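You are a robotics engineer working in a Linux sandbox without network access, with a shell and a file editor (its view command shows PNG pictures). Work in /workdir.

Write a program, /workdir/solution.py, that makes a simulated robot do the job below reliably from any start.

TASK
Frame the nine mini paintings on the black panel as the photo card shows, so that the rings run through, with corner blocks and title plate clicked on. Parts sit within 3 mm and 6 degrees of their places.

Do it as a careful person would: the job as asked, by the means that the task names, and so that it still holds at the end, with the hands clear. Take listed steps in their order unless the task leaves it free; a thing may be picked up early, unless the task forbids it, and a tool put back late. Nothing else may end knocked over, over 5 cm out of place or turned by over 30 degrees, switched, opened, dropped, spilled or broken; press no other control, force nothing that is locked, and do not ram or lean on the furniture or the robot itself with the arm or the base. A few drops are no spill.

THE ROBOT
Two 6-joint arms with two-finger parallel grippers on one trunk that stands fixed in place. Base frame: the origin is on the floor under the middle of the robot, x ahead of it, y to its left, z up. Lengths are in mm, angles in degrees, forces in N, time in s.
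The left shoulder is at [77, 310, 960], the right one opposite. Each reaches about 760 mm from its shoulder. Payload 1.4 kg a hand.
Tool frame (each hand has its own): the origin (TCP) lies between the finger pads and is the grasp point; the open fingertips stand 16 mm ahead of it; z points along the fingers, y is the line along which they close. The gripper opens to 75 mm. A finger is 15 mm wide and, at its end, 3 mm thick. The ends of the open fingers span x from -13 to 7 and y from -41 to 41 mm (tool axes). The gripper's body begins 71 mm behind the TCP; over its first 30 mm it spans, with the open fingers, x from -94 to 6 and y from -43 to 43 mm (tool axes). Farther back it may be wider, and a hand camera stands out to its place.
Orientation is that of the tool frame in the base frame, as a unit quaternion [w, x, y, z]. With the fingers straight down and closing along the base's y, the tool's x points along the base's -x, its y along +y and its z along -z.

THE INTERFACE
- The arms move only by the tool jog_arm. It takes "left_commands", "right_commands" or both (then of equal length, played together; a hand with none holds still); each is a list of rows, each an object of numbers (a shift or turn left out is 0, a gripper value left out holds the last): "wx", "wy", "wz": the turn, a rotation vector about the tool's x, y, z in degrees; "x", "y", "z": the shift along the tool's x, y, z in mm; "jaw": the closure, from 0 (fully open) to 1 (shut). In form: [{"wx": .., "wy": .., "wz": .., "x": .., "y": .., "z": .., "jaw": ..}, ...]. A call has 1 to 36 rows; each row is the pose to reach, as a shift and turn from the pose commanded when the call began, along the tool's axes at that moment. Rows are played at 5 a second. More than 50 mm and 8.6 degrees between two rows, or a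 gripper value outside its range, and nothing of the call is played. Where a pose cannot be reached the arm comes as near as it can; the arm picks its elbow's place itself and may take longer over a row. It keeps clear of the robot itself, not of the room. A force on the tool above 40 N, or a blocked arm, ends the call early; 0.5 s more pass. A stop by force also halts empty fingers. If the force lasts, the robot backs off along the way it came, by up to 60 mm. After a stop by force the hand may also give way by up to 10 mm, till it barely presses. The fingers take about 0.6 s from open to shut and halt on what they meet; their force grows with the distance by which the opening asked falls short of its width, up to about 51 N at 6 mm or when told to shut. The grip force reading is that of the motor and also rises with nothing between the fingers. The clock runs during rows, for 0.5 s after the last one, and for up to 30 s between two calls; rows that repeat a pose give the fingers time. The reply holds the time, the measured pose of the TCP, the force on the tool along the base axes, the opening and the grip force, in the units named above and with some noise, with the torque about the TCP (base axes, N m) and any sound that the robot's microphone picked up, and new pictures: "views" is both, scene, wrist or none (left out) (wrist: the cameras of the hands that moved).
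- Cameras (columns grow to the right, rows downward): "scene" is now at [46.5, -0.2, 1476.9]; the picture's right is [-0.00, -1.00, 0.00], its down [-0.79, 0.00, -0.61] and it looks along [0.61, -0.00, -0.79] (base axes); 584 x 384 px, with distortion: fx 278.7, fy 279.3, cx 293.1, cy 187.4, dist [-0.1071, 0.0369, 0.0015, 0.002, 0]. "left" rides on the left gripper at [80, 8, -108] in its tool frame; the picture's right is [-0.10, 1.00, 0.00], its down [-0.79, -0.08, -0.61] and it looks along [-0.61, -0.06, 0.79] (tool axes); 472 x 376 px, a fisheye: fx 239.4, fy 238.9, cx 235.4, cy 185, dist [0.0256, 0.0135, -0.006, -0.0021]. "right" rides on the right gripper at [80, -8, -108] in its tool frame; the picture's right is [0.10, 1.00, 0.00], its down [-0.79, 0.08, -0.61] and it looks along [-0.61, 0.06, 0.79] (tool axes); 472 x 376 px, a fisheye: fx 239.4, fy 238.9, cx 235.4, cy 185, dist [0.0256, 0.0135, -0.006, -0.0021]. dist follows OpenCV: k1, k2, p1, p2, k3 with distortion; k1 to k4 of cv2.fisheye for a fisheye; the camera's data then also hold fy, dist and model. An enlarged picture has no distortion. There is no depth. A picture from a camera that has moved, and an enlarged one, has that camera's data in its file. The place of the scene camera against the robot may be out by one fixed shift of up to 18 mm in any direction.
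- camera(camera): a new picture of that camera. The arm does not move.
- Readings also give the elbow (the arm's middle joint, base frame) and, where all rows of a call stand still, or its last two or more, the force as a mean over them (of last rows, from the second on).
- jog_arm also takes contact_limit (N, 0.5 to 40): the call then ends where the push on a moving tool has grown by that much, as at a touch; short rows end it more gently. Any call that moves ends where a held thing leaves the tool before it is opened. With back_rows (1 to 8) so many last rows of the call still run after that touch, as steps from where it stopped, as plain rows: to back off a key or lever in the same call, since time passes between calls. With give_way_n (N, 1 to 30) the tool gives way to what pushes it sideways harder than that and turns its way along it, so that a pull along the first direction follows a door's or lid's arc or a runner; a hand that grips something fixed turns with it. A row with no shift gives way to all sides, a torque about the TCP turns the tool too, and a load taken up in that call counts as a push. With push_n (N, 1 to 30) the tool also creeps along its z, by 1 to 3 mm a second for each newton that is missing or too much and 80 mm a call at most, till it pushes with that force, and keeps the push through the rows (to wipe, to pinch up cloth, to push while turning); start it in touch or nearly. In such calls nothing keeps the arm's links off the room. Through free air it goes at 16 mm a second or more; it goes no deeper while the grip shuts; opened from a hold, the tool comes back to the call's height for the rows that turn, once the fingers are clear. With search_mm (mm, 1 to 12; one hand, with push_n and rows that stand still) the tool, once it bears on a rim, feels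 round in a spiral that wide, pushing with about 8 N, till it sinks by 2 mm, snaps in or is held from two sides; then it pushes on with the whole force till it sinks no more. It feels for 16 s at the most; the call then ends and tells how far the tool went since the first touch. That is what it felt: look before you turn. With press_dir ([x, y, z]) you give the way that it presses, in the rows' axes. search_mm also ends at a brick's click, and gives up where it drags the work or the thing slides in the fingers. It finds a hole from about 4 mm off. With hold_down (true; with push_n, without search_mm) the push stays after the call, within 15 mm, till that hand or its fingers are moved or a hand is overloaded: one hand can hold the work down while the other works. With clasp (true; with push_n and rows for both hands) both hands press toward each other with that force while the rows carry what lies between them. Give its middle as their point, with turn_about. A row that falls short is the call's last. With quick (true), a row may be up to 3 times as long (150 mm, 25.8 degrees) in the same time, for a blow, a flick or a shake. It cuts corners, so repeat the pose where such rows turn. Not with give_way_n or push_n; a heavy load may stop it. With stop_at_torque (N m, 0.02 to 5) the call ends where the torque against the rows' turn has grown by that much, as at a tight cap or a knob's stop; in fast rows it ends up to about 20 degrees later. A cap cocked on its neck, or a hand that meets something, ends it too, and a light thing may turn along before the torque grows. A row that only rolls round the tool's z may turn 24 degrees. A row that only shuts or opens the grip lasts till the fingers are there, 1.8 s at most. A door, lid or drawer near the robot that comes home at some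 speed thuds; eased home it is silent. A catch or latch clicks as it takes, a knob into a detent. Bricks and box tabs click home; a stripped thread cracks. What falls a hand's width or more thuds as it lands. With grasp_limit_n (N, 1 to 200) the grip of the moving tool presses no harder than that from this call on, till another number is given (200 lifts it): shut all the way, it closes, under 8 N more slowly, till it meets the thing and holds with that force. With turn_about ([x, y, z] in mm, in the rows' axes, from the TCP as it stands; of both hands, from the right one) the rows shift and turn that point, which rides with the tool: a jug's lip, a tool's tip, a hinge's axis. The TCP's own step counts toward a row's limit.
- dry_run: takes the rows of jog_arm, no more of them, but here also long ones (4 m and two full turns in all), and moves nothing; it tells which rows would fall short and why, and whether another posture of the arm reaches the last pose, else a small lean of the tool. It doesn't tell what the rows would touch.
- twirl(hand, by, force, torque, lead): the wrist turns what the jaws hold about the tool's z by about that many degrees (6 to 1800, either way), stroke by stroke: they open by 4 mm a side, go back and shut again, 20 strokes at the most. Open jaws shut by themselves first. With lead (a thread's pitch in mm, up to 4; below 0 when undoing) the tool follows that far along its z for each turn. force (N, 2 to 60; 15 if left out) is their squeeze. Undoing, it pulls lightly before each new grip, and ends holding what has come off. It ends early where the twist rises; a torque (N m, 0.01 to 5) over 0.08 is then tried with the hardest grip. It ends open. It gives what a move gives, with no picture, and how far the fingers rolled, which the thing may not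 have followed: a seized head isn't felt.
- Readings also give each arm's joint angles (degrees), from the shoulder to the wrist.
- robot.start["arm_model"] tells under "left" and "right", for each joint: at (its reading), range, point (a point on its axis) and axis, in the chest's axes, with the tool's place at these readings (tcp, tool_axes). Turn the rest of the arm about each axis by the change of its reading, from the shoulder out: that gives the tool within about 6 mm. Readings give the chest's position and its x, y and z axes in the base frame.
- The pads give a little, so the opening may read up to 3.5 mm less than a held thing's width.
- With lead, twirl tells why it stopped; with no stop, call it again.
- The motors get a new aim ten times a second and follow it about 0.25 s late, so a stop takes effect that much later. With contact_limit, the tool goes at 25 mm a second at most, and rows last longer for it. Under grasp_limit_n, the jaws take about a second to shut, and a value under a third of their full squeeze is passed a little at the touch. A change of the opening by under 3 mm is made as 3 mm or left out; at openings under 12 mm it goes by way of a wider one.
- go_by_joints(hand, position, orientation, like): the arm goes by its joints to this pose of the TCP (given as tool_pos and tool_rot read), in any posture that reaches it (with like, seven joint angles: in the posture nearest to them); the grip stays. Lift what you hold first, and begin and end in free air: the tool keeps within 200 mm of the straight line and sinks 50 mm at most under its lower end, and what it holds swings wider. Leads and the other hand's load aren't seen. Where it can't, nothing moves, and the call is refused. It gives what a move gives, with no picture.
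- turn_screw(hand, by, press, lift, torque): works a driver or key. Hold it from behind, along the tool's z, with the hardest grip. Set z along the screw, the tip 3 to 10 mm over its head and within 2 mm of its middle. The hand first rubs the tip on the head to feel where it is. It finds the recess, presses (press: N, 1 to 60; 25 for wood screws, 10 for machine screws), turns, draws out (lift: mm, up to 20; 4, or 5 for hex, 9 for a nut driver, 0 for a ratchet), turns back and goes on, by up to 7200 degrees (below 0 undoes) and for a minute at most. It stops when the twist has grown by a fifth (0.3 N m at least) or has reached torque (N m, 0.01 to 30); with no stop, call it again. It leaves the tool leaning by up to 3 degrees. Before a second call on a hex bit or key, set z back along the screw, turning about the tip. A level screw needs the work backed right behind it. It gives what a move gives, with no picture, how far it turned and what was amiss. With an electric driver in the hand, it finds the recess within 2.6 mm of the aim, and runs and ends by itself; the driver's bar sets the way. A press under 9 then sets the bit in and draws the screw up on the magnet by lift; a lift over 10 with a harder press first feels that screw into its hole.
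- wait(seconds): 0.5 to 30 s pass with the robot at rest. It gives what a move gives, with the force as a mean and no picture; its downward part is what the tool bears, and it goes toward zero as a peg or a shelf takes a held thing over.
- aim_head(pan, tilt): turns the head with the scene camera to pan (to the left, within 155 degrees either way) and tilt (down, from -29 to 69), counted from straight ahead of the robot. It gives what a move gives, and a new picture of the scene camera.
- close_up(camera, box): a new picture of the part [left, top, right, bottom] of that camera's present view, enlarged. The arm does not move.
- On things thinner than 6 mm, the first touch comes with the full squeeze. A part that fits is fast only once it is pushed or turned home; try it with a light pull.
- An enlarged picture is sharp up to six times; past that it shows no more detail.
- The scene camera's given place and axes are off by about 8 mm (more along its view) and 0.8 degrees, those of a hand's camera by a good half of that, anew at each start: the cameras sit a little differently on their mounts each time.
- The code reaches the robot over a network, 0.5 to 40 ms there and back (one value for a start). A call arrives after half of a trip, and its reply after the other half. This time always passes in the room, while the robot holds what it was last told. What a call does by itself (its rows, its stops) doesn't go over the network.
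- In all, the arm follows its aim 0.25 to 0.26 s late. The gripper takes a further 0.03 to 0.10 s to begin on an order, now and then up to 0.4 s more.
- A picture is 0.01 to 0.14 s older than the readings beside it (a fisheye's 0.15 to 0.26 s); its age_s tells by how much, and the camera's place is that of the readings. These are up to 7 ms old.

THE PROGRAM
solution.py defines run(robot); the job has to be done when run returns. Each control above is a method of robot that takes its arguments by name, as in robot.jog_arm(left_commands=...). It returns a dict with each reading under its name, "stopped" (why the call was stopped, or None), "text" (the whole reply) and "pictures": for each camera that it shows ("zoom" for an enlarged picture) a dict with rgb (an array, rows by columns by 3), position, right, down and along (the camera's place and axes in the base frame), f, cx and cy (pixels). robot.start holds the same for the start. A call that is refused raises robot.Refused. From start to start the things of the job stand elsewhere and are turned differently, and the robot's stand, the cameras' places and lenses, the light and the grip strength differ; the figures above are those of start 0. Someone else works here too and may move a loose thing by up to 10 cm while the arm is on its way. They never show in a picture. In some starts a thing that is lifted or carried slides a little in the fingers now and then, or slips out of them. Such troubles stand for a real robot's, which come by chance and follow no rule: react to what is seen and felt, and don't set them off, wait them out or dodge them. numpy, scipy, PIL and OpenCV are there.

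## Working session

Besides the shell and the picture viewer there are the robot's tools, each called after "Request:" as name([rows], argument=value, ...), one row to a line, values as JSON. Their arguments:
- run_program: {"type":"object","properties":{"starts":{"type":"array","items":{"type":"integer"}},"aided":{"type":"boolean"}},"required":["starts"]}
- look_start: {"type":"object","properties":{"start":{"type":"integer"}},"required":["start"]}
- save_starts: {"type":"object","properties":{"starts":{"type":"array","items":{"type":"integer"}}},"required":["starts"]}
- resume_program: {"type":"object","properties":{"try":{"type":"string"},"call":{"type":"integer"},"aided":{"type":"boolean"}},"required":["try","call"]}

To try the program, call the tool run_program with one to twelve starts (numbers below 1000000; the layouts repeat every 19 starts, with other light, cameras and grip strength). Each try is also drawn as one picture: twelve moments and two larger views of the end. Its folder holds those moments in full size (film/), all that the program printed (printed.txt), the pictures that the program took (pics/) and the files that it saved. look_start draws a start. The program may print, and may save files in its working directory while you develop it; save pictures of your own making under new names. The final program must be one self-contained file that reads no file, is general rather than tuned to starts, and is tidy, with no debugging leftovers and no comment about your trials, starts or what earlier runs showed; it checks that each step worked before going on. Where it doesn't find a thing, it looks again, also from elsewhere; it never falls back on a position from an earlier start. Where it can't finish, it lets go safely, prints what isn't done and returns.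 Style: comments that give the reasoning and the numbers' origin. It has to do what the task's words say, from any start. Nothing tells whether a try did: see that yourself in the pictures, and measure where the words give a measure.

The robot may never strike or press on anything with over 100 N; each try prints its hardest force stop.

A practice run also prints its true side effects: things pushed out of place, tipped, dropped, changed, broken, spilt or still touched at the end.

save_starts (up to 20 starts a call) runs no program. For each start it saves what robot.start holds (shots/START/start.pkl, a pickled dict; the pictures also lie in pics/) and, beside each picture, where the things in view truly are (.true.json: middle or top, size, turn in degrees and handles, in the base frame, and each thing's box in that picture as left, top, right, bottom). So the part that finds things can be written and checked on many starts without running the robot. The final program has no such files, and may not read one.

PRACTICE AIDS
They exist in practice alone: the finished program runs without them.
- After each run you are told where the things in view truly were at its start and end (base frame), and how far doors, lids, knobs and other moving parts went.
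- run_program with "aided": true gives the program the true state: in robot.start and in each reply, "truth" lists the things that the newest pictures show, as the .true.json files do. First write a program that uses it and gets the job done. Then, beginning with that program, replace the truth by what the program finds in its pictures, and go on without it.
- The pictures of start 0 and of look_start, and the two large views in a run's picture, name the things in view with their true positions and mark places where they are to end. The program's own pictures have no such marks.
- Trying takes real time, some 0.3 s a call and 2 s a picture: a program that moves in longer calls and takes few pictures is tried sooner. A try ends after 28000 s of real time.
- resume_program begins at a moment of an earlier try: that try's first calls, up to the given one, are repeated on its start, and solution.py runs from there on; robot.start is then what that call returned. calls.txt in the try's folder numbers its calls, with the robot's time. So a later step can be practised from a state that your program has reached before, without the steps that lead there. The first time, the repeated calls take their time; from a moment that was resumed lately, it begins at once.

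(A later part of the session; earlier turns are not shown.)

```bash
cd /workdir && head -300 src/45_bench.py
```

```text
# ----------------------------------------------------------------------------
# The table and what is on it, as the head's camera shows them.
# ----------------------------------------------------------------------------

def stitched(tiles):
    """One picture from enlarged parts of the same view."""
    f = float(np.median([tile['f'] for tile in tiles]))
    spans = [(np.array([(0, 0), tile['rgb'].shape[1::-1]]) - (tile['cx'], tile['cy'])) / tile['f'] for tile in tiles]
    low, high = np.min(spans, axis=0)[0], np.max(spans, axis=0)[1]
    flat = np.dstack(np.meshgrid(*(np.arange(a, b, 1 / f) for a, b in zip(low, high))))
    image, depth = np.zeros((*flat.shape[:2], 3), np.uint8), np.full(flat.shape[:2], -np.inf)
    for tile in tiles:
        pixels = np.float32(flat * tile['f'] + (tile['cx'], tile['cy']))
        inner = np.minimum(pixels, np.array(tile['rgb'].shape[1::-1]) - 1 - pixels).min(axis=2)
        part = cv2.remap(tile['rgb'], pixels, None, cv2.INTER_CUBIC, borderMode=cv2.BORDER_REPLICATE)
        image[inner > depth], depth = part[inner > depth], np.maximum(depth, inner)
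    return dict(tiles[0], rgb=image, f=f, fy=f, cx=-low[0] * f, cy=-low[1] * f)


def table_grid(level, step):
    """Level points over all that the arms can reach."""
    x, y = np.meshgrid(np.arange(120, 920, step), np.arange(-860, 860, step), indexing='ij')
    return np.dstack([x, y, np.full(x.shape, level)]).astype(float)


def patches(view, evidence, level, size, margin=0.0):
    """Level rectangles that hold more of the evidence than the bands beside them: (middle, yaw), best first."""
    step = float(np.clip(min(size) / 10, 2.5, 5))
    grid = table_grid(level, step)
    pixels = view.project(grid)
    top = sample(cv2.GaussianBlur(np.float32(evidence), (0, 0), 0.4 * step), pixels)[..., 0]
    rows, columns = (2 * round(side / step / 2) + 1 for side in size)
    down, across = (round((side / 2 + margin) / step + 2) for side in size)
    span = math.ceil(math.hypot(*top.shape))
    best, yaws = np.zeros(top.shape, np.float32), np.zeros(top.shape)
    for yaw in np.arange(0, 90 if size[0] == size[1] else 180, 3 if max(size) > 150 else 10):
        warp = cv2.getRotationMatrix2D((top.shape[1] / 2, top.shape[0] / 2), -float(yaw), 1)
        warp[:, 2] += (span - np.array(top.shape[::-1])) / 2
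        turned = cv2.warpAffine(top, warp, (span, span))
        ends, sides = cv2.blur(turned, (columns, 3)), cv2.blur(turned, (3, rows))
        beside = (np.maximum(np.roll(ends, down, 0), np.roll(ends, -down, 0)) * size[1]
                  + np.maximum(np.roll(sides, across, 1), np.roll(sides, -across, 1)) * size[0]) / sum(size)
        response = cv2.warpAffine(cv2.blur(turned, (columns, rows)) - 0.8 * beside, warp, top.shape[::-1],
                                  flags=cv2.WARP_INVERSE_MAP | cv2.INTER_LINEAR)
        yaws[response > best], best = yaw, np.maximum(best, response)
    best[~view.inside(pixels)] = 0
    while best.max() > 0.04:
        peak = np.unravel_index(best.argmax(), best.shape)
        yield grid[peak], yaws[peak]
        local = (grid - grid[peak]) @ rotation((0, 0, yaws[peak]))
        best[(np.abs(local[..., :2]) < np.array(size) / 2 + min(size) / 3).all(axis=2)] = 0


def pad_patterns(view, level, count):
    """Where three by three light squares lie at the pitch of the panel's pads: (middle, yaw)."""
    step = 4
    grid, ticks = table_grid(level, step), np.arange(-120, 121, step)
    top = np.log(sample(cv2.GaussianBlur(view.image.max(axis=2), (0, 0), 1.5), view.project(grid))[..., 0] + 10)
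    top, yaws, responses = np.pad(top, len(ticks) // 2, 'edge'), np.arange(0, 90, 3), []
    for yaw in yaws:
        local = np.dstack(np.meshgrid(ticks, ticks, indexing='ij')) @ rotation((0, 0, yaw))[:2, :2]
        pads = (np.abs((local + PITCH / 2) % PITCH - PITCH / 2) < 20).all(axis=2)
        field = (np.abs(local) < 1.5 * PITCH).all(axis=2)
        responses.append(cv2.matchTemplate(top, np.float32(field * (pads - pads[field].mean())), cv2.TM_CCORR))
    best, found = np.max(responses, axis=0), []
    for _ in range(count):
        peak = np.unravel_index(best.argmax(), best.shape)
        found.append((grid[peak], yaws[np.argmax([response[peak] for response in responses])]))
        best[np.linalg.norm(grid - grid[peak], axis=2) < PITCH / 2] = 0
    return found


class Survey:
    """A view of the table, with each pixel's evidence for each kind of thing.

    The limits lie between the tints of the materials: redness and yellowness are
    about 0.2 and 0.4 for the boards, 0.3 and 0.55 for the rails, 0.3 and 0.2 for
    the corner blocks, and 0.2 and 0.85 for the brass.
    """

    def __init__(self, view, places):
        # The table's grey is at most of the places; the rest is warmer or darker.
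        self.view, smooth, pixels = view, cv2.GaussianBlur(view.image, (0, 0), 0.8), view.project(places)
        colours = sample(smooth, pixels[view.inside(pixels)])
        red, yellow, light = tints(colours, 100)
        plain = (red + yellow <= np.median(red + yellow)) & (light >= np.percentile(light, 30))
        red, yellow, light = tints(smooth, np.median(colours[plain], axis=0))
        dark = ramp(light, -0.3, -0.6)
        paint = np.max([ramp(-red, 0.06, 0.2), ramp(-yellow, 0.06, 0.2), ramp(red, 0.5, 0.65) * (1 - dark),
                        ramp(yellow - 3 * red, 0.3, 0.6), ramp(red - 2 * yellow, 0.2, 0.35) * (1 - dark)], axis=0)
        self.wood = ramp(red + yellow, 0.15, 0.4) * (1 - dark)
        self.bare = (1 - ramp(red + yellow, 0.15, 0.4)) * ramp(light, -0.9, -0.6)
        self.glare = ramp(light, 0.03, 0.12) * ramp(smooth.min(axis=2), 170, 210)
        self.evidence = {
            PAINTING: np.maximum(paint, self.glare),
            PLATE: ramp(yellow - red, 0.28, 0.52) * ramp(red, -0.1, 0) * (1 - dark),
            CORNER: dark * ramp(red, 0.08, 0.18) * ramp(yellow - red, 0.2, 0.1),
            RAIL: ramp(red + yellow, 0.1, 1.1) * ramp(yellow - red, -0.05, 0.1) * (1 - paint)}

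    def share(self, kind, frame):
        """The mean evidence within the outline of a part's topmost solid."""
        covered = self.view.outline(Shape(kind.shape.solids[-1]), frame)
        return float(self.evidence[kind][covered].mean()) if covered.any() else 0.0

    def search(self, shape, frames, reach, count):
        """The best unlike poses that these give when slid over the level by up to `reach` (x, y) to meet edges."""
        found, grid = [], np.array(list(itertools.product(*(np.arange(-r, r + 1, 2.0) for r in reach), [0])))
        for frame in frames:
            moves = grid @ rotation((0, 0, heading(frame[:3, 0]))).T
            scores = moved_scores(self.view, shape, frame, moves)
            for _ in range(3):
                found.append((scores.max(), shift(*moves[scores.argmax()]) @ frame))
                scores[np.linalg.norm(moves - moves[scores.argmax()], axis=1) < 5] = 0
        chosen = []
        for _, frame in sorted(found, key=lambda item: -item[0]):
            if len(chosen) < count and all(max(np.divide(apart(frame, other), (4, 8))) > 1 for other in chosen):
                chosen.append(frame)
        return chosen


def levelled(frame):
    return pose(rotation(turn_onto(frame[:3, 2], Z_AXIS)) @ frame[:3, :3], frame[:3, 3])


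def find_panel(survey, shape, level, doubt):
    """The panel's fit, when its face is within `doubt` of that level."""
    eye, fits = survey.view.camera[:3, 3], []
    tilt = 2.0 if doubt else 0.2
    for middle, yaw in pad_patterns(survey.view, level + BOSS_TOP, 6):
        places = [middle + (middle - eye) * rise / (middle[2] - eye[2]) for rise in np.arange(-doubt, doubt + 1, 15)]
        frames = [shift(*place - BOSS_TOP * Z_AXIS) @ turn(z=yaw + extra) for place in places for extra in range(0, 360, 90)]
        fits += [refine(shape, frame, survey.view, [20, 20, 1 + doubt, tilt, tilt, 5])
                 for frame in survey.search(shape, frames, (12, 12), 3)]
        if max((fit.support for fit in fits), default=0) > 0.7:
            break
    return max(fits, key=lambda fit: fit.support, default=Fit(None))


def find_edge(survey, level, panel):
    """The table's near edge, as a frame whose x points onto the table."""
    best = (-1, None)
    for yaw in np.arange(-12, 12.1, 0.5):
        frame = shift(*panel[:2, 3], level) @ turn(z=yaw)
        x, y = np.meshgrid(np.arange(-120, -480, -1.0), np.arange(-400, 401, 10.0), indexing='ij')
        points = transform(frame, np.dstack([x, y, 0 * x]))
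        light = np.log(sample(survey.view.image, survey.view.project(points))[..., 2] + 10)
        # In blue the grey top is much lighter than its wooden rim and the floor.
        drop = np.percentile(light[:-3] - light[3:], 30, axis=1)
        if drop.max() > best[0]:
            best = (drop.max(), frame @ shift(x[np.argmax(drop > 0.7 * drop.max()), 0]))
    return best[1]


def find_sides(survey, edge):
    """How far the grey top reaches each way along its edge. Of its nearer 500 mm, a board covers 300."""
    sides = []
    for side in (-1, 1):
        x, y = np.meshgrid(np.arange(20, 520, 10.0), side * np.arange(400, 1100, 10.0))
        pixels = survey.view.project(transform(edge, np.dstack([x, y, 0 * x])))
        share = (sample(np.float32(survey.bare), pixels)[..., 0] * survey.view.inside(pixels)).mean(axis=1)
        beyond = [share[row:row + 6].max() < 0.3 for row in range(len(share) - 1)]
        sides.append(y[(beyond + [True]).index(True), 0])
    return sides


class Terrain:
    """A map, in cells of 1 mm, of how high the things stand. Each solid counts as flat-topped."""

    CORNER, SIZE = np.array([60, -900]), (960, 1800)

    def __init__(self, things, level):
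        self.maps = {0: np.full(self.SIZE, level, np.float32)}
        hulls = [transform(frame, solid.hull()) for shape, frame in things for solid in shape.solids]
        for hull in sorted(hulls, key=lambda points: points[:, 2].max()):
            outline = cv2.convexHull(np.int32(np.round((hull[:, :2] - self.CORNER)[:, ::-1] * 8)))
            cv2.fillConvexPoly(self.maps[0], outline, float(hull[:, 2].max()), shift=3)

    def at(self, points, margin=0):
        """The greatest height within `margin` of each point; below zero, the least."""
        if margin not in self.maps:
            size = 2 * abs(margin) + 1
            kernel = cv2.getStructuringElement(cv2.MORPH_ELLIPSE if size < 12 else cv2.MORPH_RECT, (size, size))
            self.maps[margin] = (cv2.dilate if margin > 0 else cv2.erode)(self.maps[0], kernel)
        cells = np.clip(np.round(points[..., :2] - self.CORNER).astype(int), 0, np.array(self.SIZE) - 1)
        return self.maps[margin][cells[..., 0], cells[..., 1]]

    def gap(self, points, margin=0):
        """How far the lowest of the points is above the things."""
        return (points[..., 2] - self.at(points, margin)).min(axis=-1)

    def rest(self, kind, frame, margin=0):
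        """The pose in which a part comes to lie here: its middle as low as can be."""
        for _ in range(3):
            points, middle = transform(frame, kind.skin), transform(frame, kind.middle)
            heights = self.at(points, margin)
            if np.ptp(heights) < 0.5:
                break
            arms = np.column_stack([np.ones(len(points)), points[:, :2] - middle[:2]])
            rise, along_x, along_y = linprog([1, 0, 0], -arms, points[:, 2] - heights,
                                             bounds=[(None, None), *[(-0.2, 0.2)] * 2]).x
            frame = shift(z=rise) @ turn_about(np.degrees([along_y, -along_x, 0]), middle) @ frame
        return shift(z=-self.gap(transform(frame, kind.skin), margin)) @ frame


class Bench:
    """The table, the things that stay on it, and the parts."""

    SURE, LIKELY, POSSIBLE = 0.7, 0.62, 0.45    # scores of fits: most parts are over the first, chance edges under the second
    OVERHANG = 25   # of the panel over the table's edge: no more than its rim, which is 17 to the pegs

    def __init__(self, survey, panel, card):
        self.panel, self.card = panel, card
        self.level = panel[2, 3] - PANEL_THICKNESS
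        self.edge = find_edge(survey, self.level, panel)
        self.sides = find_sides(survey, self.edge)
        self.stand = card.obstacle(self.level)
        self.boards, self.parts = [], []
        self.misses = []    # kinds and places for which a hand has looked in vain
        self.hints = []     # kinds and places of faint fits, and from where they were seen
        self.origin = None  # where the panel lay before it was drawn in
        self.handle = None  # the pad that stays bare, to push it back by
        self.find_boards(survey)
        sides = np.vstack([transform(frame, shape.corners) for shape, frame in self.fixtures()])[:, 1]
        self.span = [sides.min(), sides.max()]

    def find_boards(self, survey):
        fits = []
        wood = survey.wood * self.on_table(survey) * ~survey.view.outline(PANEL, self.panel)
        for middle, yaw in self.best_patches(4, survey.view, wood, self.level + BOARD_THICKNESS, (260, 300)):
            frames = [shift(*middle[:2], self.level) @ turn(z=yaw + extra) for extra in (-3, 0, 3)]
            fits += [refine(BOARD, frame, survey.view, [10, 10, 1, 0.1, 0.1, 5])
                     for frame in survey.search(BOARD, frames, (24, 24), 1)]
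        self.boards = [shift(*fit.pose[:2, 3], self.level) @ turn(z=heading(fit.pose[:3, 0]))
                       for fit in sorted(fits, key=lambda fit: -fit.support)[:2] if fit.support > 0.45]

    def on_table(self, survey):
        """The pixels in which a part may show: not the floor, and not the card."""
        view = survey.view
        pixels = np.dstack(np.meshgrid(np.arange(view.width), np.arange(view.height)))
        return (self.from_edge(view.on_level(pixels, self.level)) > -2) & ~view.outline(*self.stand)

    def best_patches(self, count, *arguments):
        """The first patches that are not beside the table."""
        return itertools.islice((patch for patch in patches(*arguments) if self.between_sides(patch[0])), count)

    def between_sides(self, points):
        along = (points - self.edge[:3, 3]) @ self.edge[:3, 1]
        return (along > self.sides[0] + 10) & (along < self.sides[1] - 10)

    def fixtures(self):
        return [(PANEL, self.panel), self.stand] + [(BOARD, frame) for frame in self.boards]

    def things(self, *left_out):
        return self.fixtures() + [(part.shape, part.pose) for part in self.lying() if part not in left_out]

    def terrain(self, *left_out):
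        return Terrain(self.things(*left_out), self.level)

    def from_edge(self, points):
        return (points - self.edge[:3, 3]) @ self.edge[:3, 0]

    def within(self, points, margin):
        """Which points are sure to be on the table: its sides lie beyond all that has been seen on it."""
        return (self.from_edge(points) > margin) & (points[..., 1] > self.span[0]) & (points[..., 1] < self.span[1])

    def bare_places(self):
        places = table_grid(self.level, 8).reshape(-1, 3)
        return places[(self.terrain().at(places, 15) < self.level + 1) & self.between_sides(places)
                      & (self.from_edge(places) > 15) & (self.from_edge(places) < 550)]

    def on_panel(self, part):
        return PANEL.solids[0].distance(transform(inverse(self.panel), part.middle()[None]) * (1, 1, 0))[0] < 1

    def lying(self):
        return [part for part in self.parts if not part.grip]

    def loose(self):
        return [part for part in self.lying() if part.seat is None]

    def strays(self):
        return [part for part in self.loose() if self.on_panel(part)]

    def open_seats(self, part):
        """The seats that a part may take now. A corner block's cap covers the ends of two rails."""
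        def taken(kind):
            return {other.seat for other in self.parts if other.kind is kind}

        def covered(seat):
            points = transform(self.panel @ part.kind.seats[seat], part.kind.skin)
            return any(other.shape.distance(transform(inverse(other.pose), points)).min() < 12
                       for other in self.strays() if other is not part)

        seats = {part.cell} - {self.handle} if part.kind is PAINTING else range(len(part.kind.seats))
        return [seat for seat in seats if seat not in taken(part.kind) and not covered(seat)
                and (part.kind is not CORNER or {seat, (seat - 1) % 4} <= taken(RAIL))]

    def near_seats(self, part):
        """The open seats on the robot's half of the panel's rim."""
        return [seat for seat in self.open_seats(part) if part.kind is not PAINTING
                and (self.panel[:3, :3] @ part.kind.seats[seat][:3, 3]) @ self.edge[:3, 0] < 50]
```

```bash
cd /workdir && tail -n +301 src/45_bench.py; cat src/55_head.py
```

```text
    def claim_seat(self, part):
        """Takes a part that is found on a seat as seated. A hand has yet to look at it."""
        for seat, yaw in itertools.product(self.open_seats(part), range(0, 360, part.kind.same)):
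            frame = self.panel @ part.kind.seats[seat] @ turn(z=yaw)
            distance, angle = apart(frame, part.pose)
            if distance < 4 and angle < 6:
                part.seat, part.pose = seat, frame

    def fasten(self, part):
        """Takes a part that does not come off the panel as home on the seat under it, the way round that it is."""
        frames = [(seat, self.panel @ frame @ turn(z=yaw)) for seat, frame in enumerate(part.kind.seats)
                  for yaw in range(0, 360, min(part.kind.same, 180))]
        seat, frame = min(frames, key=lambda item: sum(apart(item[1], part.pose)))
        if apart(frame, part.pose)[0] < part.kind.entry + 5:
            part.seat, part.pose, part.home, part.clicked = seat, frame, True, True

    def assembly(self, *left_out):
        """The panel with what sits on it. The parts have some play, so their edges count less."""
        solids = [solid.moved(part.kind.seats[part.seat], 0.4) for part in self.parts
                  if part.seat is not None and part not in left_out for solid in part.shape.solids]
        return Shape(*PANEL.solids, *solids)

    def move_panel(self, frame):
        for part in self.lying():
            if self.on_panel(part):
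                part.pose = frame @ inverse(self.panel) @ part.pose
        self.panel = frame

    def work_place(self):
        """Where the panel is to be drawn to for the work; None if it is there.

        The hands reach all seats upright once the middle pad is 410 mm ahead of the
        robot. For that its rim may jut over the table's edge.
        """
        corners = transform(self.panel, PANEL.solids[0].hull()[:4])
        inward, sideways, _ = self.edge[:3, :3].T
        pull = min(self.from_edge(corners).min() + self.OVERHANG, self.panel[0, 3] - 410)
        ground = Terrain([(BOARD, frame) for frame in self.boards], self.level)
        rim = transform(self.panel, Shape(PANEL.solids[0]).skin(10))
        while pull > 20:
            for aside in sorted(range(-40, 41, 5), key=abs):
                move = aside * sideways - pull * inward
                if ground.at(rim + move, 8).max() < self.level + 1:
                    return shift(*move) @ self.panel
            pull -= 10
        return None

    def displacement(self):
        return 0.0 if self.origin is None else apart(self.panel, self.origin)[0]

    def own_place(self):
        """Where the panel is to be pushed back to; None if it is there. Of the 50 mm allowed, 15 ease the reach."""
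        return blend(self.origin, self.panel, 15 / self.displacement()) if self.displacement() > 38 else None

    def sweep(self, place):
        """The room that the panel takes on its way to a place."""
        corners = transform(np.array([self.panel, place]), PANEL.solids[0].hull()[:4]).reshape(-1, 3)
        outline = cv2.convexHull(np.float32(corners[:, :2]))[:, 0]
        rings = [np.column_stack([outline, np.full(len(outline), self.level + z)]) for z in (0, 40)]
        return Shape(Solid(rings, rounding=5))

    @staticmethod
    def lyings_near(survey, ground, kind, middle, yaw):
        """Poses of a part in a patch, for each way in which it can lie there."""
        eye, frames = survey.view.camera[:3, 3], []
        for lying in kind.lyings:
            if kind is RAIL:
                yaws = yaw + np.array([-1.5, 0, 1.5])
            elif kind is PLATE:
                yaws = yaw + np.arange(-10, 11, 5)
            else:
                yaws = np.arange(0, 90 if abs(lying[2, 2]) > 0.9 else 360, 10)
            for extra in yaws:
                frame = turn(z=extra) @ lying @ shift(*-kind.middle)
                height = ground.at(middle) - transform(frame, kind.skin)[:, 2].min()
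                place = eye + (middle - eye) * (height - eye[2]) / (middle[2] - eye[2])
                frames.append(shift(*place) @ frame)
        return frames

    def fit_part(self, survey, ground, kind, frames):
        """The best fit of a part from these rough poses, and its score."""
        reach = {RAIL: (36, 14), PAINTING: (30, 30)}.get(kind, (10, 10))
        fits, tried, others = [], [], self.things()
        for frame in survey.search(kind.shape, frames, reach, 6):
            sight = unit(transform(frame, kind.middle) - survey.view.camera[:3, 3])
            for margin in (-4, 3, 10):  # on a board's edge, a few mm decide whether it tilts
                guess = ground.rest(kind, frame, margin)
                rise = (transform(guess, kind.middle) - transform(frame, kind.middle))[2]
                guess = shift(*sight[:2] * rise / sight[2]) @ guess
                if any(d < 1.5 and a < 2 for d, a in (apart(guess, other) for other in tried)):
                    continue
                tried.append(guess)
                tilt = 0.4 if apart(guess, frame)[1] < 0.5 else 3.0
                fit = refine(kind.shape, guess, survey.view, [5, 5, tilt, tilt, tilt, 8], others,
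                             reaches=(5, 3, 3), pivot=transform(guess, kind.middle))
                fits.append((self.score(survey, kind, fit), fit.pose))
        return max(fits, key=lambda item: item[0], default=(0, None))

    def score(self, survey, kind, fit):
        """How sure it is that a part is there, from 0 to 1.

        Its edges tell the most, as strong light pales its colour and glare can hide its picture.
        Each time that a hand has looked there in vain takes some of the score away.
        """
        view, middle = survey.view, transform(fit.pose, kind.middle)
        whole = view.inside(view.project(transform(fit.pose, kind.skin))).mean()
        score = fit.support * ramp(survey.share(kind, fit.pose), 0, 0.25) * ramp(whole, 0.5, 0.9)
        if kind is PAINTING:
            score *= 0.75 + 0.25 * ramp(self.card.likeness(view, fit.pose).max(), 0.4, 0.8)
        return score * 0.85 ** sum(other is kind and length(place - middle) < 20 for other, place in self.misses)

    def missing(self, kinds=KINDS):
        return sum(len(kind.seats) for kind in kinds) - sum(part.kind in kinds for part in self.parts)

    def find_parts(self, survey, least=LIKELY, doubted=()):
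        """Adds missing parts to the list, and gives them. `doubted` holds the fits of those just struck off it."""
        known, free = len(self.parts), self.on_table(survey)
        # Each kind is looked for twice, as a part stands out better once its neighbours are known.
        for kind in (kind for kind in 2 * KINDS if self.missing([kind])):
            survey.view.explain(self.things())
            for part in self.lying():
                free &= ~survey.view.outline(part.shape, part.pose)
            size, margin = {RAIL: ((195, 24), 6), CORNER: ((38, 38), 8), PLATE: ((80, 22), 2)}.get(kind, ((54, 54), 2))
            level, ground = self.level + 5 + kind.middle[2], self.terrain()
            places = self.best_patches(self.missing([kind]) + 6, survey.view, survey.evidence[kind] * free, level, size, margin)
            found = [self.fit_part(survey, ground, kind, self.lyings_near(survey, ground, kind, *place)) for place in places]
            found += [(score, frame) for other, score, frame in doubted if other is kind]
            for score, frame in sorted(found, key=lambda item: -item[0]):
                middle = transform(frame, kind.middle)
                if (score > self.POSSIBLE and self.missing([kind]) and self.is_vacant(middle)
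                        and (score > least or self.seen_twice(kind, middle, survey.view.camera[:3, 3]))):
                    self.parts.append(Part(kind, frame))
                    self.span = [min(self.span[0], middle[1]), max(self.span[1], middle[1])]
        survey.view.explain([])
        self.name_paintings(survey)
        for part in sorted(self.parts[known:], key=lambda part: part.kind is CORNER):  # a block needs its rails
            if part.kind is not PAINTING:
                self.identify(survey.view, part)
            self.claim_seat(part)
        return self.parts[known:]

    def seen_twice(self, kind, middle, eye):
        """Notes a faint fit, and tells whether it was also seen from elsewhere. Chance edges line up from one place only."""
        self.hints.append((kind, middle, eye))
        return any(other is kind and length(place - middle) < 8 and length(origin - eye) > 100
                   for other, place, origin in self.hints)

    def is_vacant(self, point):
        return all(part.shape.distance(transform(inverse(part.pose), point[None]))[0] > 6 for part in self.lying())

    def review(self, survey, least):
        """Follows the panel, keeps the parts that are still where they were, and looks for the others."""
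        assembly, doubted = self.assembly(), []
        fits = [refine(assembly, frame, survey.view, [10, 10, 0.5, 0.1, 0.1, 3])
                for frame in survey.search(assembly, [self.panel @ turn(z=yaw) for yaw in (-4, -2, 0, 2, 4)], (16, 16), 2)]
        fit = max(fits, key=lambda fit: fit.support, default=Fit(None))
        if fit.support < 0.55:
            fit = find_panel(survey, assembly, self.panel[2, 3], 0)
        if fit.support > 0.45:
            self.move_panel(shift(*fit.pose[:2, 3], self.panel[2, 3]) @ turn(z=heading(fit.pose[:3, 0])))
        for part in self.lying():
            fit = refine(part.shape, part.pose, survey.view, [4, 4, 0.5, 0.5, 0.5, 5], self.things(part), (5, 3, 3))
            score = self.score(survey, part.kind, fit)
            if part.seat is not None:
                part.home &= part.clicked or part.looks > 2 or (score > 0.35 and self.seems_home(survey, part, fit))
                continue
            if score > self.SURE:
                part.pose = fit.pose
            elif not part.unseen:  # one that has shifted along its length still fits somewhat, so it is sought anew
                self.parts.remove(part)
                doubted.append((part.kind, score + 0.05, fit.pose))
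        self.find_parts(survey, least, doubted)

    def seems_home(self, survey, part, fit):
        """Whether a seated part looks right from the head, to which a raised part seems shifted."""
        if part.kind is PAINTING:
            likeness = self.card.likeness(survey.view, part.pose)
            if likeness[part.cell, 0] < likeness.max() - 0.03:
                return False
        distance, angle = apart(fit.pose, part.pose)
        return distance < 2.5 and angle < 4

    def name_paintings(self, survey):
        """Gives each new painting its cell of the card, and turns its frame the way the card has it."""
        new = [part for part in self.parts if part.kind is PAINTING and part.cell is None]
        cells = sorted(set(range(len(CELLS))) - {part.cell for part in self.parts})
        if new:
            likeness = np.array([self.card.likeness(survey.view, part.pose)[cells] for part in new])
            for index, choice in zip(*linear_sum_assignment(likeness.max(axis=2), maximize=True)):
                new[index].cell = cells[choice]
                new[index].pose = new[index].pose @ turn(z=90 * likeness[index, choice].argmax())

    def identify(self, view, part):
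        """Turns a part's pose to suit its picture, title or holes. Tells whether it was right before."""
        before = part.pose
        if part.kind is PAINTING:
            likeness = self.card.likeness(view, before)
            if likeness.max() > max(0.7, likeness[part.cell, 0] + 0.06):
                cell, quarters = map(int, np.unravel_index(likeness.argmax(), likeness.shape))
                for other in self.parts:
                    if other.cell == cell and other is not part:  # the two were taken for each other
                        other.cell, other.seat, other.home = part.cell, None, False
                part.cell, part.pose = cell, before @ turn(z=90 * quarters)
        elif part.kind is PLATE:
            if self.card.title_match(view, before @ turn(z=180)) > self.card.title_match(view, before) + 0.1:
                part.pose = before @ turn(z=180)
        elif part.kind is RAIL:
            flipped = before @ shift(z=RAIL.size[2]) @ turn(y=180)
            if self.holes_show(view, part, flipped) > self.holes_show(view, part, before):
                part.pose = flipped
        return part.pose is before

    def holes_show(self, view, rail, frame):
        """Above zero if the rail's holes are seen where this pose has them, below if not; zero if out of sight."""
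        if frame[:3, 2] @ unit(frame[:3, 3] - view.camera[:3, 3]) < 0.25:
            return 0.0
        fit = refine(HOLES, frame, view, [2, 2, 2, 0.5, 0.5, 0.5], self.things(rail), reaches=(5, 3))
        return fit.support - 0.4 if fit.count else 0.0
# ----------------------------------------------------------------------------
# The head. All places are kept in the frame of its camera, levelled on the panel.
# ----------------------------------------------------------------------------

class Head:
    TILT = 54           # the table's whole depth is then in view, and so is the card
    TABLE_LEVEL = 750   # a first guess at the panel's face, good to 45 mm

    def __init__(self, robot):
        self.robot, self.pan, self.correction = robot, None, np.eye(4)

    def aim(self, pan):
        if pan != self.pan:
            self.pan, self.picture = pan, self.robot.aim_head(pan=pan, tilt=self.TILT)['pictures']['scene']

    def view(self, picture):
        return View(picture, given_pose(picture) @ self.correction)

    def enlarged(self, points, border=0):
        view = self.view(self.picture)
        box = box_around(view.project(points), border, view, least=40)
        return self.robot.close_up(camera='scene', box=box)['pictures']['zoom']

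    def survey(self, level, pan=0):
        """The table in six enlarged tiles, which show three times as much detail as the plain picture."""
        self.aim(pan)
        camera = self.view(self.picture).camera
        tiles = [self.enlarged(transform(camera, 500 * (rectangle(0.72, 0.46, 1, (x, y)))))
                 for y in (-0.1, 0.32) for x in (-0.66, 0, 0.66)]
        return Survey(self.view(stitched(tiles)), table_grid(level, 8)[25:85, 45:170])

    def read_card(self):
        """The card, found in the plain picture and read from an enlarged one; or None."""
        picture = self.robot.camera(camera='scene')['pictures']['scene']
        lens = np.array([[picture['f'], 0, picture['cx']], [0, picture['f'], picture['cy']], [0, 0, 1]])
        straight = cv2.undistort(picture['rgb'], lens, np.array(picture['dist']))
        rough = Card.find(self.view(dict(picture, rgb=straight, model=None)))
        return rough and (Card.find(self.view(self.enlarged(transform(rough.frame, Card.DRAWING), 10))) or rough)

    def first_look(self):
        """The bench with its parts. If the panel or the card is not seen ahead, the head turns."""
        for pan in (0, 20, -20):
            survey = self.survey(self.TABLE_LEVEL, pan)
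            fit = find_panel(survey, PANEL, self.TABLE_LEVEL, 45)
            if fit.support < 0.5:
                continue
            camera = survey.view.camera
            righting = turn_about(turn_onto(fit.pose[:3, 2], Z_AXIS), camera[:3, 3])
            self.correction = self.correction @ inverse(camera) @ righting @ camera
            survey.view.camera = righting @ camera
            card = self.read_card()
            if card:
                bench = Bench(survey, righting @ fit.pose, card)
                bench.find_parts(survey)
                return bench
        return None
```

Request:
run_program(starts=[96,97,98,1016,1029,99])

```text
start 96: the program ran to its end; ended at 266 s after 190 calls; force stops 0; side effects: none; picture: runs/039_start96/film.png
truly, at the start (base frame, mm): backing panel middle [550.0, 114.0, 754.0], turned -93.0 degrees; mini painting middle [481.0, 305.0, 757.0], turned 174.0 degrees; mini painting middle [640.0, 319.0, 757.0], turned -26.0 degrees; mini painting middle [504.0, 481.0, 757.0], turned -95.0 degrees; mini painting middle [573.0, 618.0, 748.0], turned -72.0 degrees; mini painting middle [418.0, 514.0, 757.0], turned 25.0 degrees; mini painting middle [668.0, 463.0, 754.0], turned -62.0 degrees; mini painting middle [342.0, 379.0, 755.0], turned -43.0 degrees; mini painting middle [342.0, 171.0, 748.0], turned -114.0 degrees; mini painting middle [491.0, 398.0, 757.0], turned 9.0 degrees; frame rail middle [545.0, -48.0, 750.0], turned 4.0 degrees; frame rail middle [514.0, -124.0, 762.0], turned -1.0 degrees; frame rail middle [439.0, -186.0, 762.0], turned -178.0 degrees; frame rail middle [509.0, -240.0, 762.0], turned 2.0 degrees; corner block middle [350.0, -413.0, 757.0], turned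 -97.0 degrees; corner block middle [673.0, -280.0, 757.0], turned -172.0 degrees
truly, at the end (base frame, mm): backing panel middle [550.0, 114.0, 754.0], turned -93.0 degrees; mini painting middle [525.0, 330.0, 757.0], turned -150.0 degrees; mini painting middle [640.0, 319.0, 757.0], turned -26.0 degrees; mini painting middle [504.0, 481.0, 757.0], turned -95.0 degrees; mini painting middle [573.0, 618.0, 748.0], turned -72.0 degrees; mini painting middle [568.0, 419.0, 774.0], turned -1.0 degrees; mini painting middle [668.0, 463.0, 754.0], turned -62.0 degrees; mini painting middle [433.0, 580.0, 748.0], turned -3.0 degrees; mini painting middle [342.0, 171.0, 748.0], turned -114.0 degrees; mini painting middle [429.0, 317.0, 774.0], turned -91.0 degrees; frame rail middle [545.0, -48.0, 750.0], turned 4.0 degrees; frame rail middle [514.0, -124.0, 762.0], turned -1.0 degrees; frame rail middle [439.0, -186.0, 762.0], turned -178.0 degrees; frame rail middle [509.0, -240.0, 762.0], turned 2.0 degrees; corner block middle [350.0, -413.0, 757.0], turned -97.0 degrees; corner block middle [673.0, -280.0, 757.0], turned -172.0 degrees
stopped test

start 97: the program ran to its end; ended at 302 s after 207 calls; force stops 0; side effects: none; picture: runs/039_start97/film.png
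truly, at the start (base frame, mm): backing panel middle [522.0, 78.0, 754.0], turned -90.0 degrees; mini painting middle [559.0, 379.0, 757.0], turned 102.0 degrees; mini painting middle [555.0, 299.0, 757.0], turned -18.0 degrees; mini painting middle [706.0, 329.0, 748.0], turned 68.0 degrees; mini painting middle [683.0, 487.0, 748.0], turned 139.0 degrees; mini painting middle [318.0, 541.0, 754.0], turned -93.0 degrees; mini painting middle [317.0, 319.0, 757.0], turned 22.0 degrees; mini painting middle [328.0, 214.0, 748.0], turned -82.0 degrees; mini painting middle [555.0, 598.0, 748.0], turned -106.0 degrees; mini painting middle [388.0, 406.0, 757.0], turned 23.0 degrees; frame rail middle [635.0, -119.0, 760.0], turned 172.0 degrees; frame rail middle [316.0, -118.0, 762.0], turned -72.0 degrees; frame rail middle [486.0, -207.0, 762.0], turned -1.0 degrees; frame rail middle [485.0, -257.0, 762.0], turned -1.0 degrees; corner block middle [398.0, -333.0, 766.0], turned -23.0 degrees; corner block middle [595.0, -444.0, 757.0], turned 18.0 degrees
truly, at the end (base frame, mm): backing panel middle [522.0, 78.0, 754.0], turned -90.0 degrees; mini painting middle [559.0, 379.0, 757.0], turned 102.0 degrees; mini painting middle [555.0, 299.0, 757.0], turned -18.0 degrees; mini painting middle [383.0, 313.0, 757.0], turned -119.0 degrees; mini painting middle [401.0, -149.0, 757.0], turned 3.0 degrees; mini painting middle [318.0, 541.0, 754.0], turned -93.0 degrees; mini painting middle [456.0, 386.0, 757.0], turned -159.0 degrees; mini painting middle [461.0, 449.0, 774.0], turned -85.0 degrees; mini painting middle [555.0, 598.0, 748.0], turned -106.0 degrees; mini painting middle [394.0, 378.0, 774.0], turned -2.0 degrees; frame rail middle [635.0,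 -119.0, 760.0], turned 172.0 degrees; frame rail middle [316.0, -118.0, 762.0], turned -72.0 degrees; frame rail middle [486.0, -207.0, 762.0], turned -1.0 degrees; frame rail middle [485.0, -257.0, 762.0], turned -1.0 degrees; corner block middle [398.0, -333.0, 766.0], turned -23.0 degrees; corner block middle [595.0, -444.0, 757.0], turned 18.0 degrees
stopped test

start 98: the program ran to its end; ended at 318 s after 204 calls; force stops 0; side effects: none; picture: runs/039_start98/film.png
truly, at the start (base frame, mm): backing panel middle [506.0, -80.0, 754.0], turned -90.0 degrees; mini painting middle [504.0, 136.0, 757.0], turned 15.0 degrees; mini painting middle [344.0, 395.0, 753.0], turned -161.0 degrees; mini painting middle [496.0, 338.0, 757.0], turned -76.0 degrees; mini painting middle [592.0, 111.0, 757.0], turned -37.0 degrees; mini painting middle [359.0, 293.0, 757.0], turned 9.0 degrees; mini painting middle [623.0, 339.0, 754.0], turned 138.0 degrees; mini painting middle [304.0, -64.0, 748.0], turned 140.0 degrees; mini painting middle [380.0, 168.0, 757.0], turned -94.0 degrees; mini painting middle [456.0, 226.0, 757.0], turned 86.0 degrees; frame rail middle [474.0, -256.0, 762.0], turned -2.0 degrees; frame rail middle [532.0, -456.0, 762.0], turned 7.0 degrees; frame rail middle [470.0, -355.0, 762.0], turned -2.0 degrees; frame rail middle [468.0, -405.0, 762.0], turned -2.0 degrees; corner block middle [326.0, -543.0, 757.0], turned -70.0 degrees; corner block middle [508.0, -553.0, 757.0], turned -11.0 degrees
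truly, at the end (base frame, mm): backing panel middle [506.0, -80.0, 754.0], turned -90.0 degrees; mini painting middle [500.0, 228.0, 774.0], turned -30.0 degrees; mini painting middle [396.0, 235.0, 774.0], turned -30.0 degrees; mini painting middle [496.0, 338.0, 757.0], turned -76.0 degrees; mini painting middle [592.0, 111.0, 757.0], turned -37.0 degrees; mini painting middle [466.0, 181.0, 757.0], turned 179.0 degrees; mini painting middle [623.0, 339.0, 754.0], turned 138.0 degrees; mini painting middle [328.0, -88.0, 765.0], turned -149.0 degrees; mini painting middle [379.0, 168.0, 757.0], turned -94.0 degrees; mini painting middle [421.0, 314.0, 757.0], turned -150.0 degrees; frame rail middle [474.0, -256.0, 762.0], turned -2.0 degrees; frame rail middle [532.0, -456.0, 762.0], turned 7.0 degrees; frame rail middle [470.0, -355.0, 762.0], turned -2.0 degrees; frame rail middle [468.0, -405.0, 762.0], turned -2.0 degrees; corner block middle [326.0, -543.0, 757.0], turned -70.0 degrees; corner block middle [508.0, -553.0, 757.0], turned -11.0 degrees
stopped test

start 1016: the program ran to its end; ended at 226 s after 137 calls; force stops 0; side effects: none; picture: runs/039_start1016/film.png
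truly, at the start (base frame, mm): backing panel middle [563.0, -168.0, 754.0], turned -87.0 degrees; mini painting middle [684.0, 359.0, 748.0], turned -54.0 degrees; mini painting middle [332.0, 70.0, 754.0], turned -5.0 degrees; mini painting middle [573.0, 132.0, 757.0], turned -152.0 degrees; mini painting middle [384.0, 336.0, 748.0], turned -47.0 degrees; mini painting middle [517.0, 8.0, 754.0], turned 175.0 degrees; mini painting middle [354.0, 216.0, 757.0], turned 114.0 degrees; mini painting middle [350.0, -174.0, 748.0], turned -120.0 degrees; mini painting middle [490.0, 273.0, 757.0], turned -67.0 degrees; mini painting middle [485.0, 175.0, 757.0], turned -130.0 degrees; frame rail middle [330.0, -516.0, 762.0], turned -92.0 degrees; frame rail middle [726.0, -566.0, 753.0], turned -84.0 degrees; frame rail middle [523.0, -450.0, 762.0], turned -3.0 degrees; frame rail middle [520.0, -500.0, 762.0], turned -3.0 degrees; corner block middle [543.0, -356.0, 766.0], turned -109.0 degrees; corner block middle [373.0, -364.0, 766.0], turned -87.0 degrees
truly, at the end (base frame, mm): 
stopped test

start 1029: the program ran to its end; ended at 314 s after 206 calls; force stops 0; side effects: none; picture: runs/039_start1029/film.png
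truly, at the start (base frame, mm): backing panel middle [506.0, -80.0, 754.0], turned -90.0 degrees; mini painting middle [504.0, 136.0, 757.0], turned 15.0 degrees; mini painting middle [344.0, 395.0, 753.0], turned -161.0 degrees; mini painting middle [496.0, 338.0, 757.0], turned -76.0 degrees; mini painting middle [592.0, 111.0, 757.0], turned -37.0 degrees; mini painting middle [359.0, 293.0, 757.0], turned 9.0 degrees; mini painting middle [623.0, 339.0, 754.0], turned 138.0 degrees; mini painting middle [304.0, -64.0, 748.0], turned 140.0 degrees; mini painting middle [380.0, 168.0, 757.0], turned -94.0 degrees; mini painting middle [456.0, 226.0, 757.0], turned 86.0 degrees; frame rail middle [474.0, -256.0, 762.0], turned -2.0 degrees; frame rail middle [532.0, -456.0, 762.0], turned 7.0 degrees; frame rail middle [470.0, -355.0, 762.0], turned -2.0 degrees; frame rail middle [468.0, -405.0, 762.0], turned -2.0 degrees; corner block middle [326.0, -543.0, 757.0], turned -70.0 degrees; corner block middle [508.0, -553.0, 757.0], turned -11.0 degrees
truly, at the end (base frame, mm): backing panel middle [506.0, -80.0, 754.0], turned -90.0 degrees; mini painting middle [566.0, 207.0, 757.0], turned -179.0 degrees; mini painting middle [497.0, 174.0, 757.0], turned -180.0 degrees; mini painting middle [496.0, 338.0, 757.0], turned -76.0 degrees; mini painting middle [592.0, 111.0, 757.0], turned -37.0 degrees; mini painting middle [413.0, 317.0, 757.0], turned 5.0 degrees; mini painting middle [427.0, 225.0, 774.0], turned -179.0 degrees; mini painting middle [398.0, -431.0, 774.0], turned 0.0 degrees; mini painting middle [380.0, 168.0, 757.0], turned -94.0 degrees; mini painting middle [359.0, 227.0, 774.0], turned -29.0 degrees; frame rail middle [474.0, -256.0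, 762.0], turned -2.0 degrees; frame rail middle [533.0, -456.0, 762.0], turned 7.0 degrees; frame rail middle [470.0, -355.0, 762.0], turned -2.0 degrees; frame rail middle [468.0, -405.0, 762.0], turned -2.0 degrees; corner block middle [324.0, -544.0, 757.0], turned -76.0 degrees; corner block middle [508.0, -553.0, 757.0], turned -11.0 degrees
stopped test

start 99: the program ran to its end; ended at 324 s after 204 calls; force stops 0; side effects: none; picture: runs/039_start99/film.png
truly, at the start (base frame, mm): backing panel middle [568.0, -60.0, 754.0], turned -90.0 degrees; mini painting middle [370.0, -18.0, 748.0], turned -153.0 degrees; mini painting middle [521.0, 111.0, 755.0], turned 12.0 degrees; mini painting middle [416.0, 229.0, 757.0], turned -163.0 degrees; mini painting middle [620.0, 396.0, 754.0], turned 12.0 degrees; mini painting middle [576.0, 241.0, 757.0], turned 107.0 degrees; mini painting middle [391.0, 407.0, 753.0], turned 31.0 degrees; mini painting middle [500.0, 474.0, 748.0], turned 32.0 degrees; mini painting middle [355.0, 116.0, 755.0], turned 141.0 degrees; mini painting middle [503.0, 217.0, 757.0], turned -95.0 degrees; frame rail middle [428.0, -207.0, 750.0], turned -180.0 degrees; frame rail middle [603.0, -304.0, 762.0], turned -175.0 degrees; frame rail middle [520.0, -353.0, 762.0], turned 1.0 degrees; frame rail middle [521.0, -403.0, 762.0], turned 1.0 degrees; corner block middle [494.0, -599.0, 757.0], turned -38.0 degrees; corner block middle [390.0, -281.0, 766.0], turned -28.0 degrees
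truly, at the end (base frame, mm): 
stopped test
```

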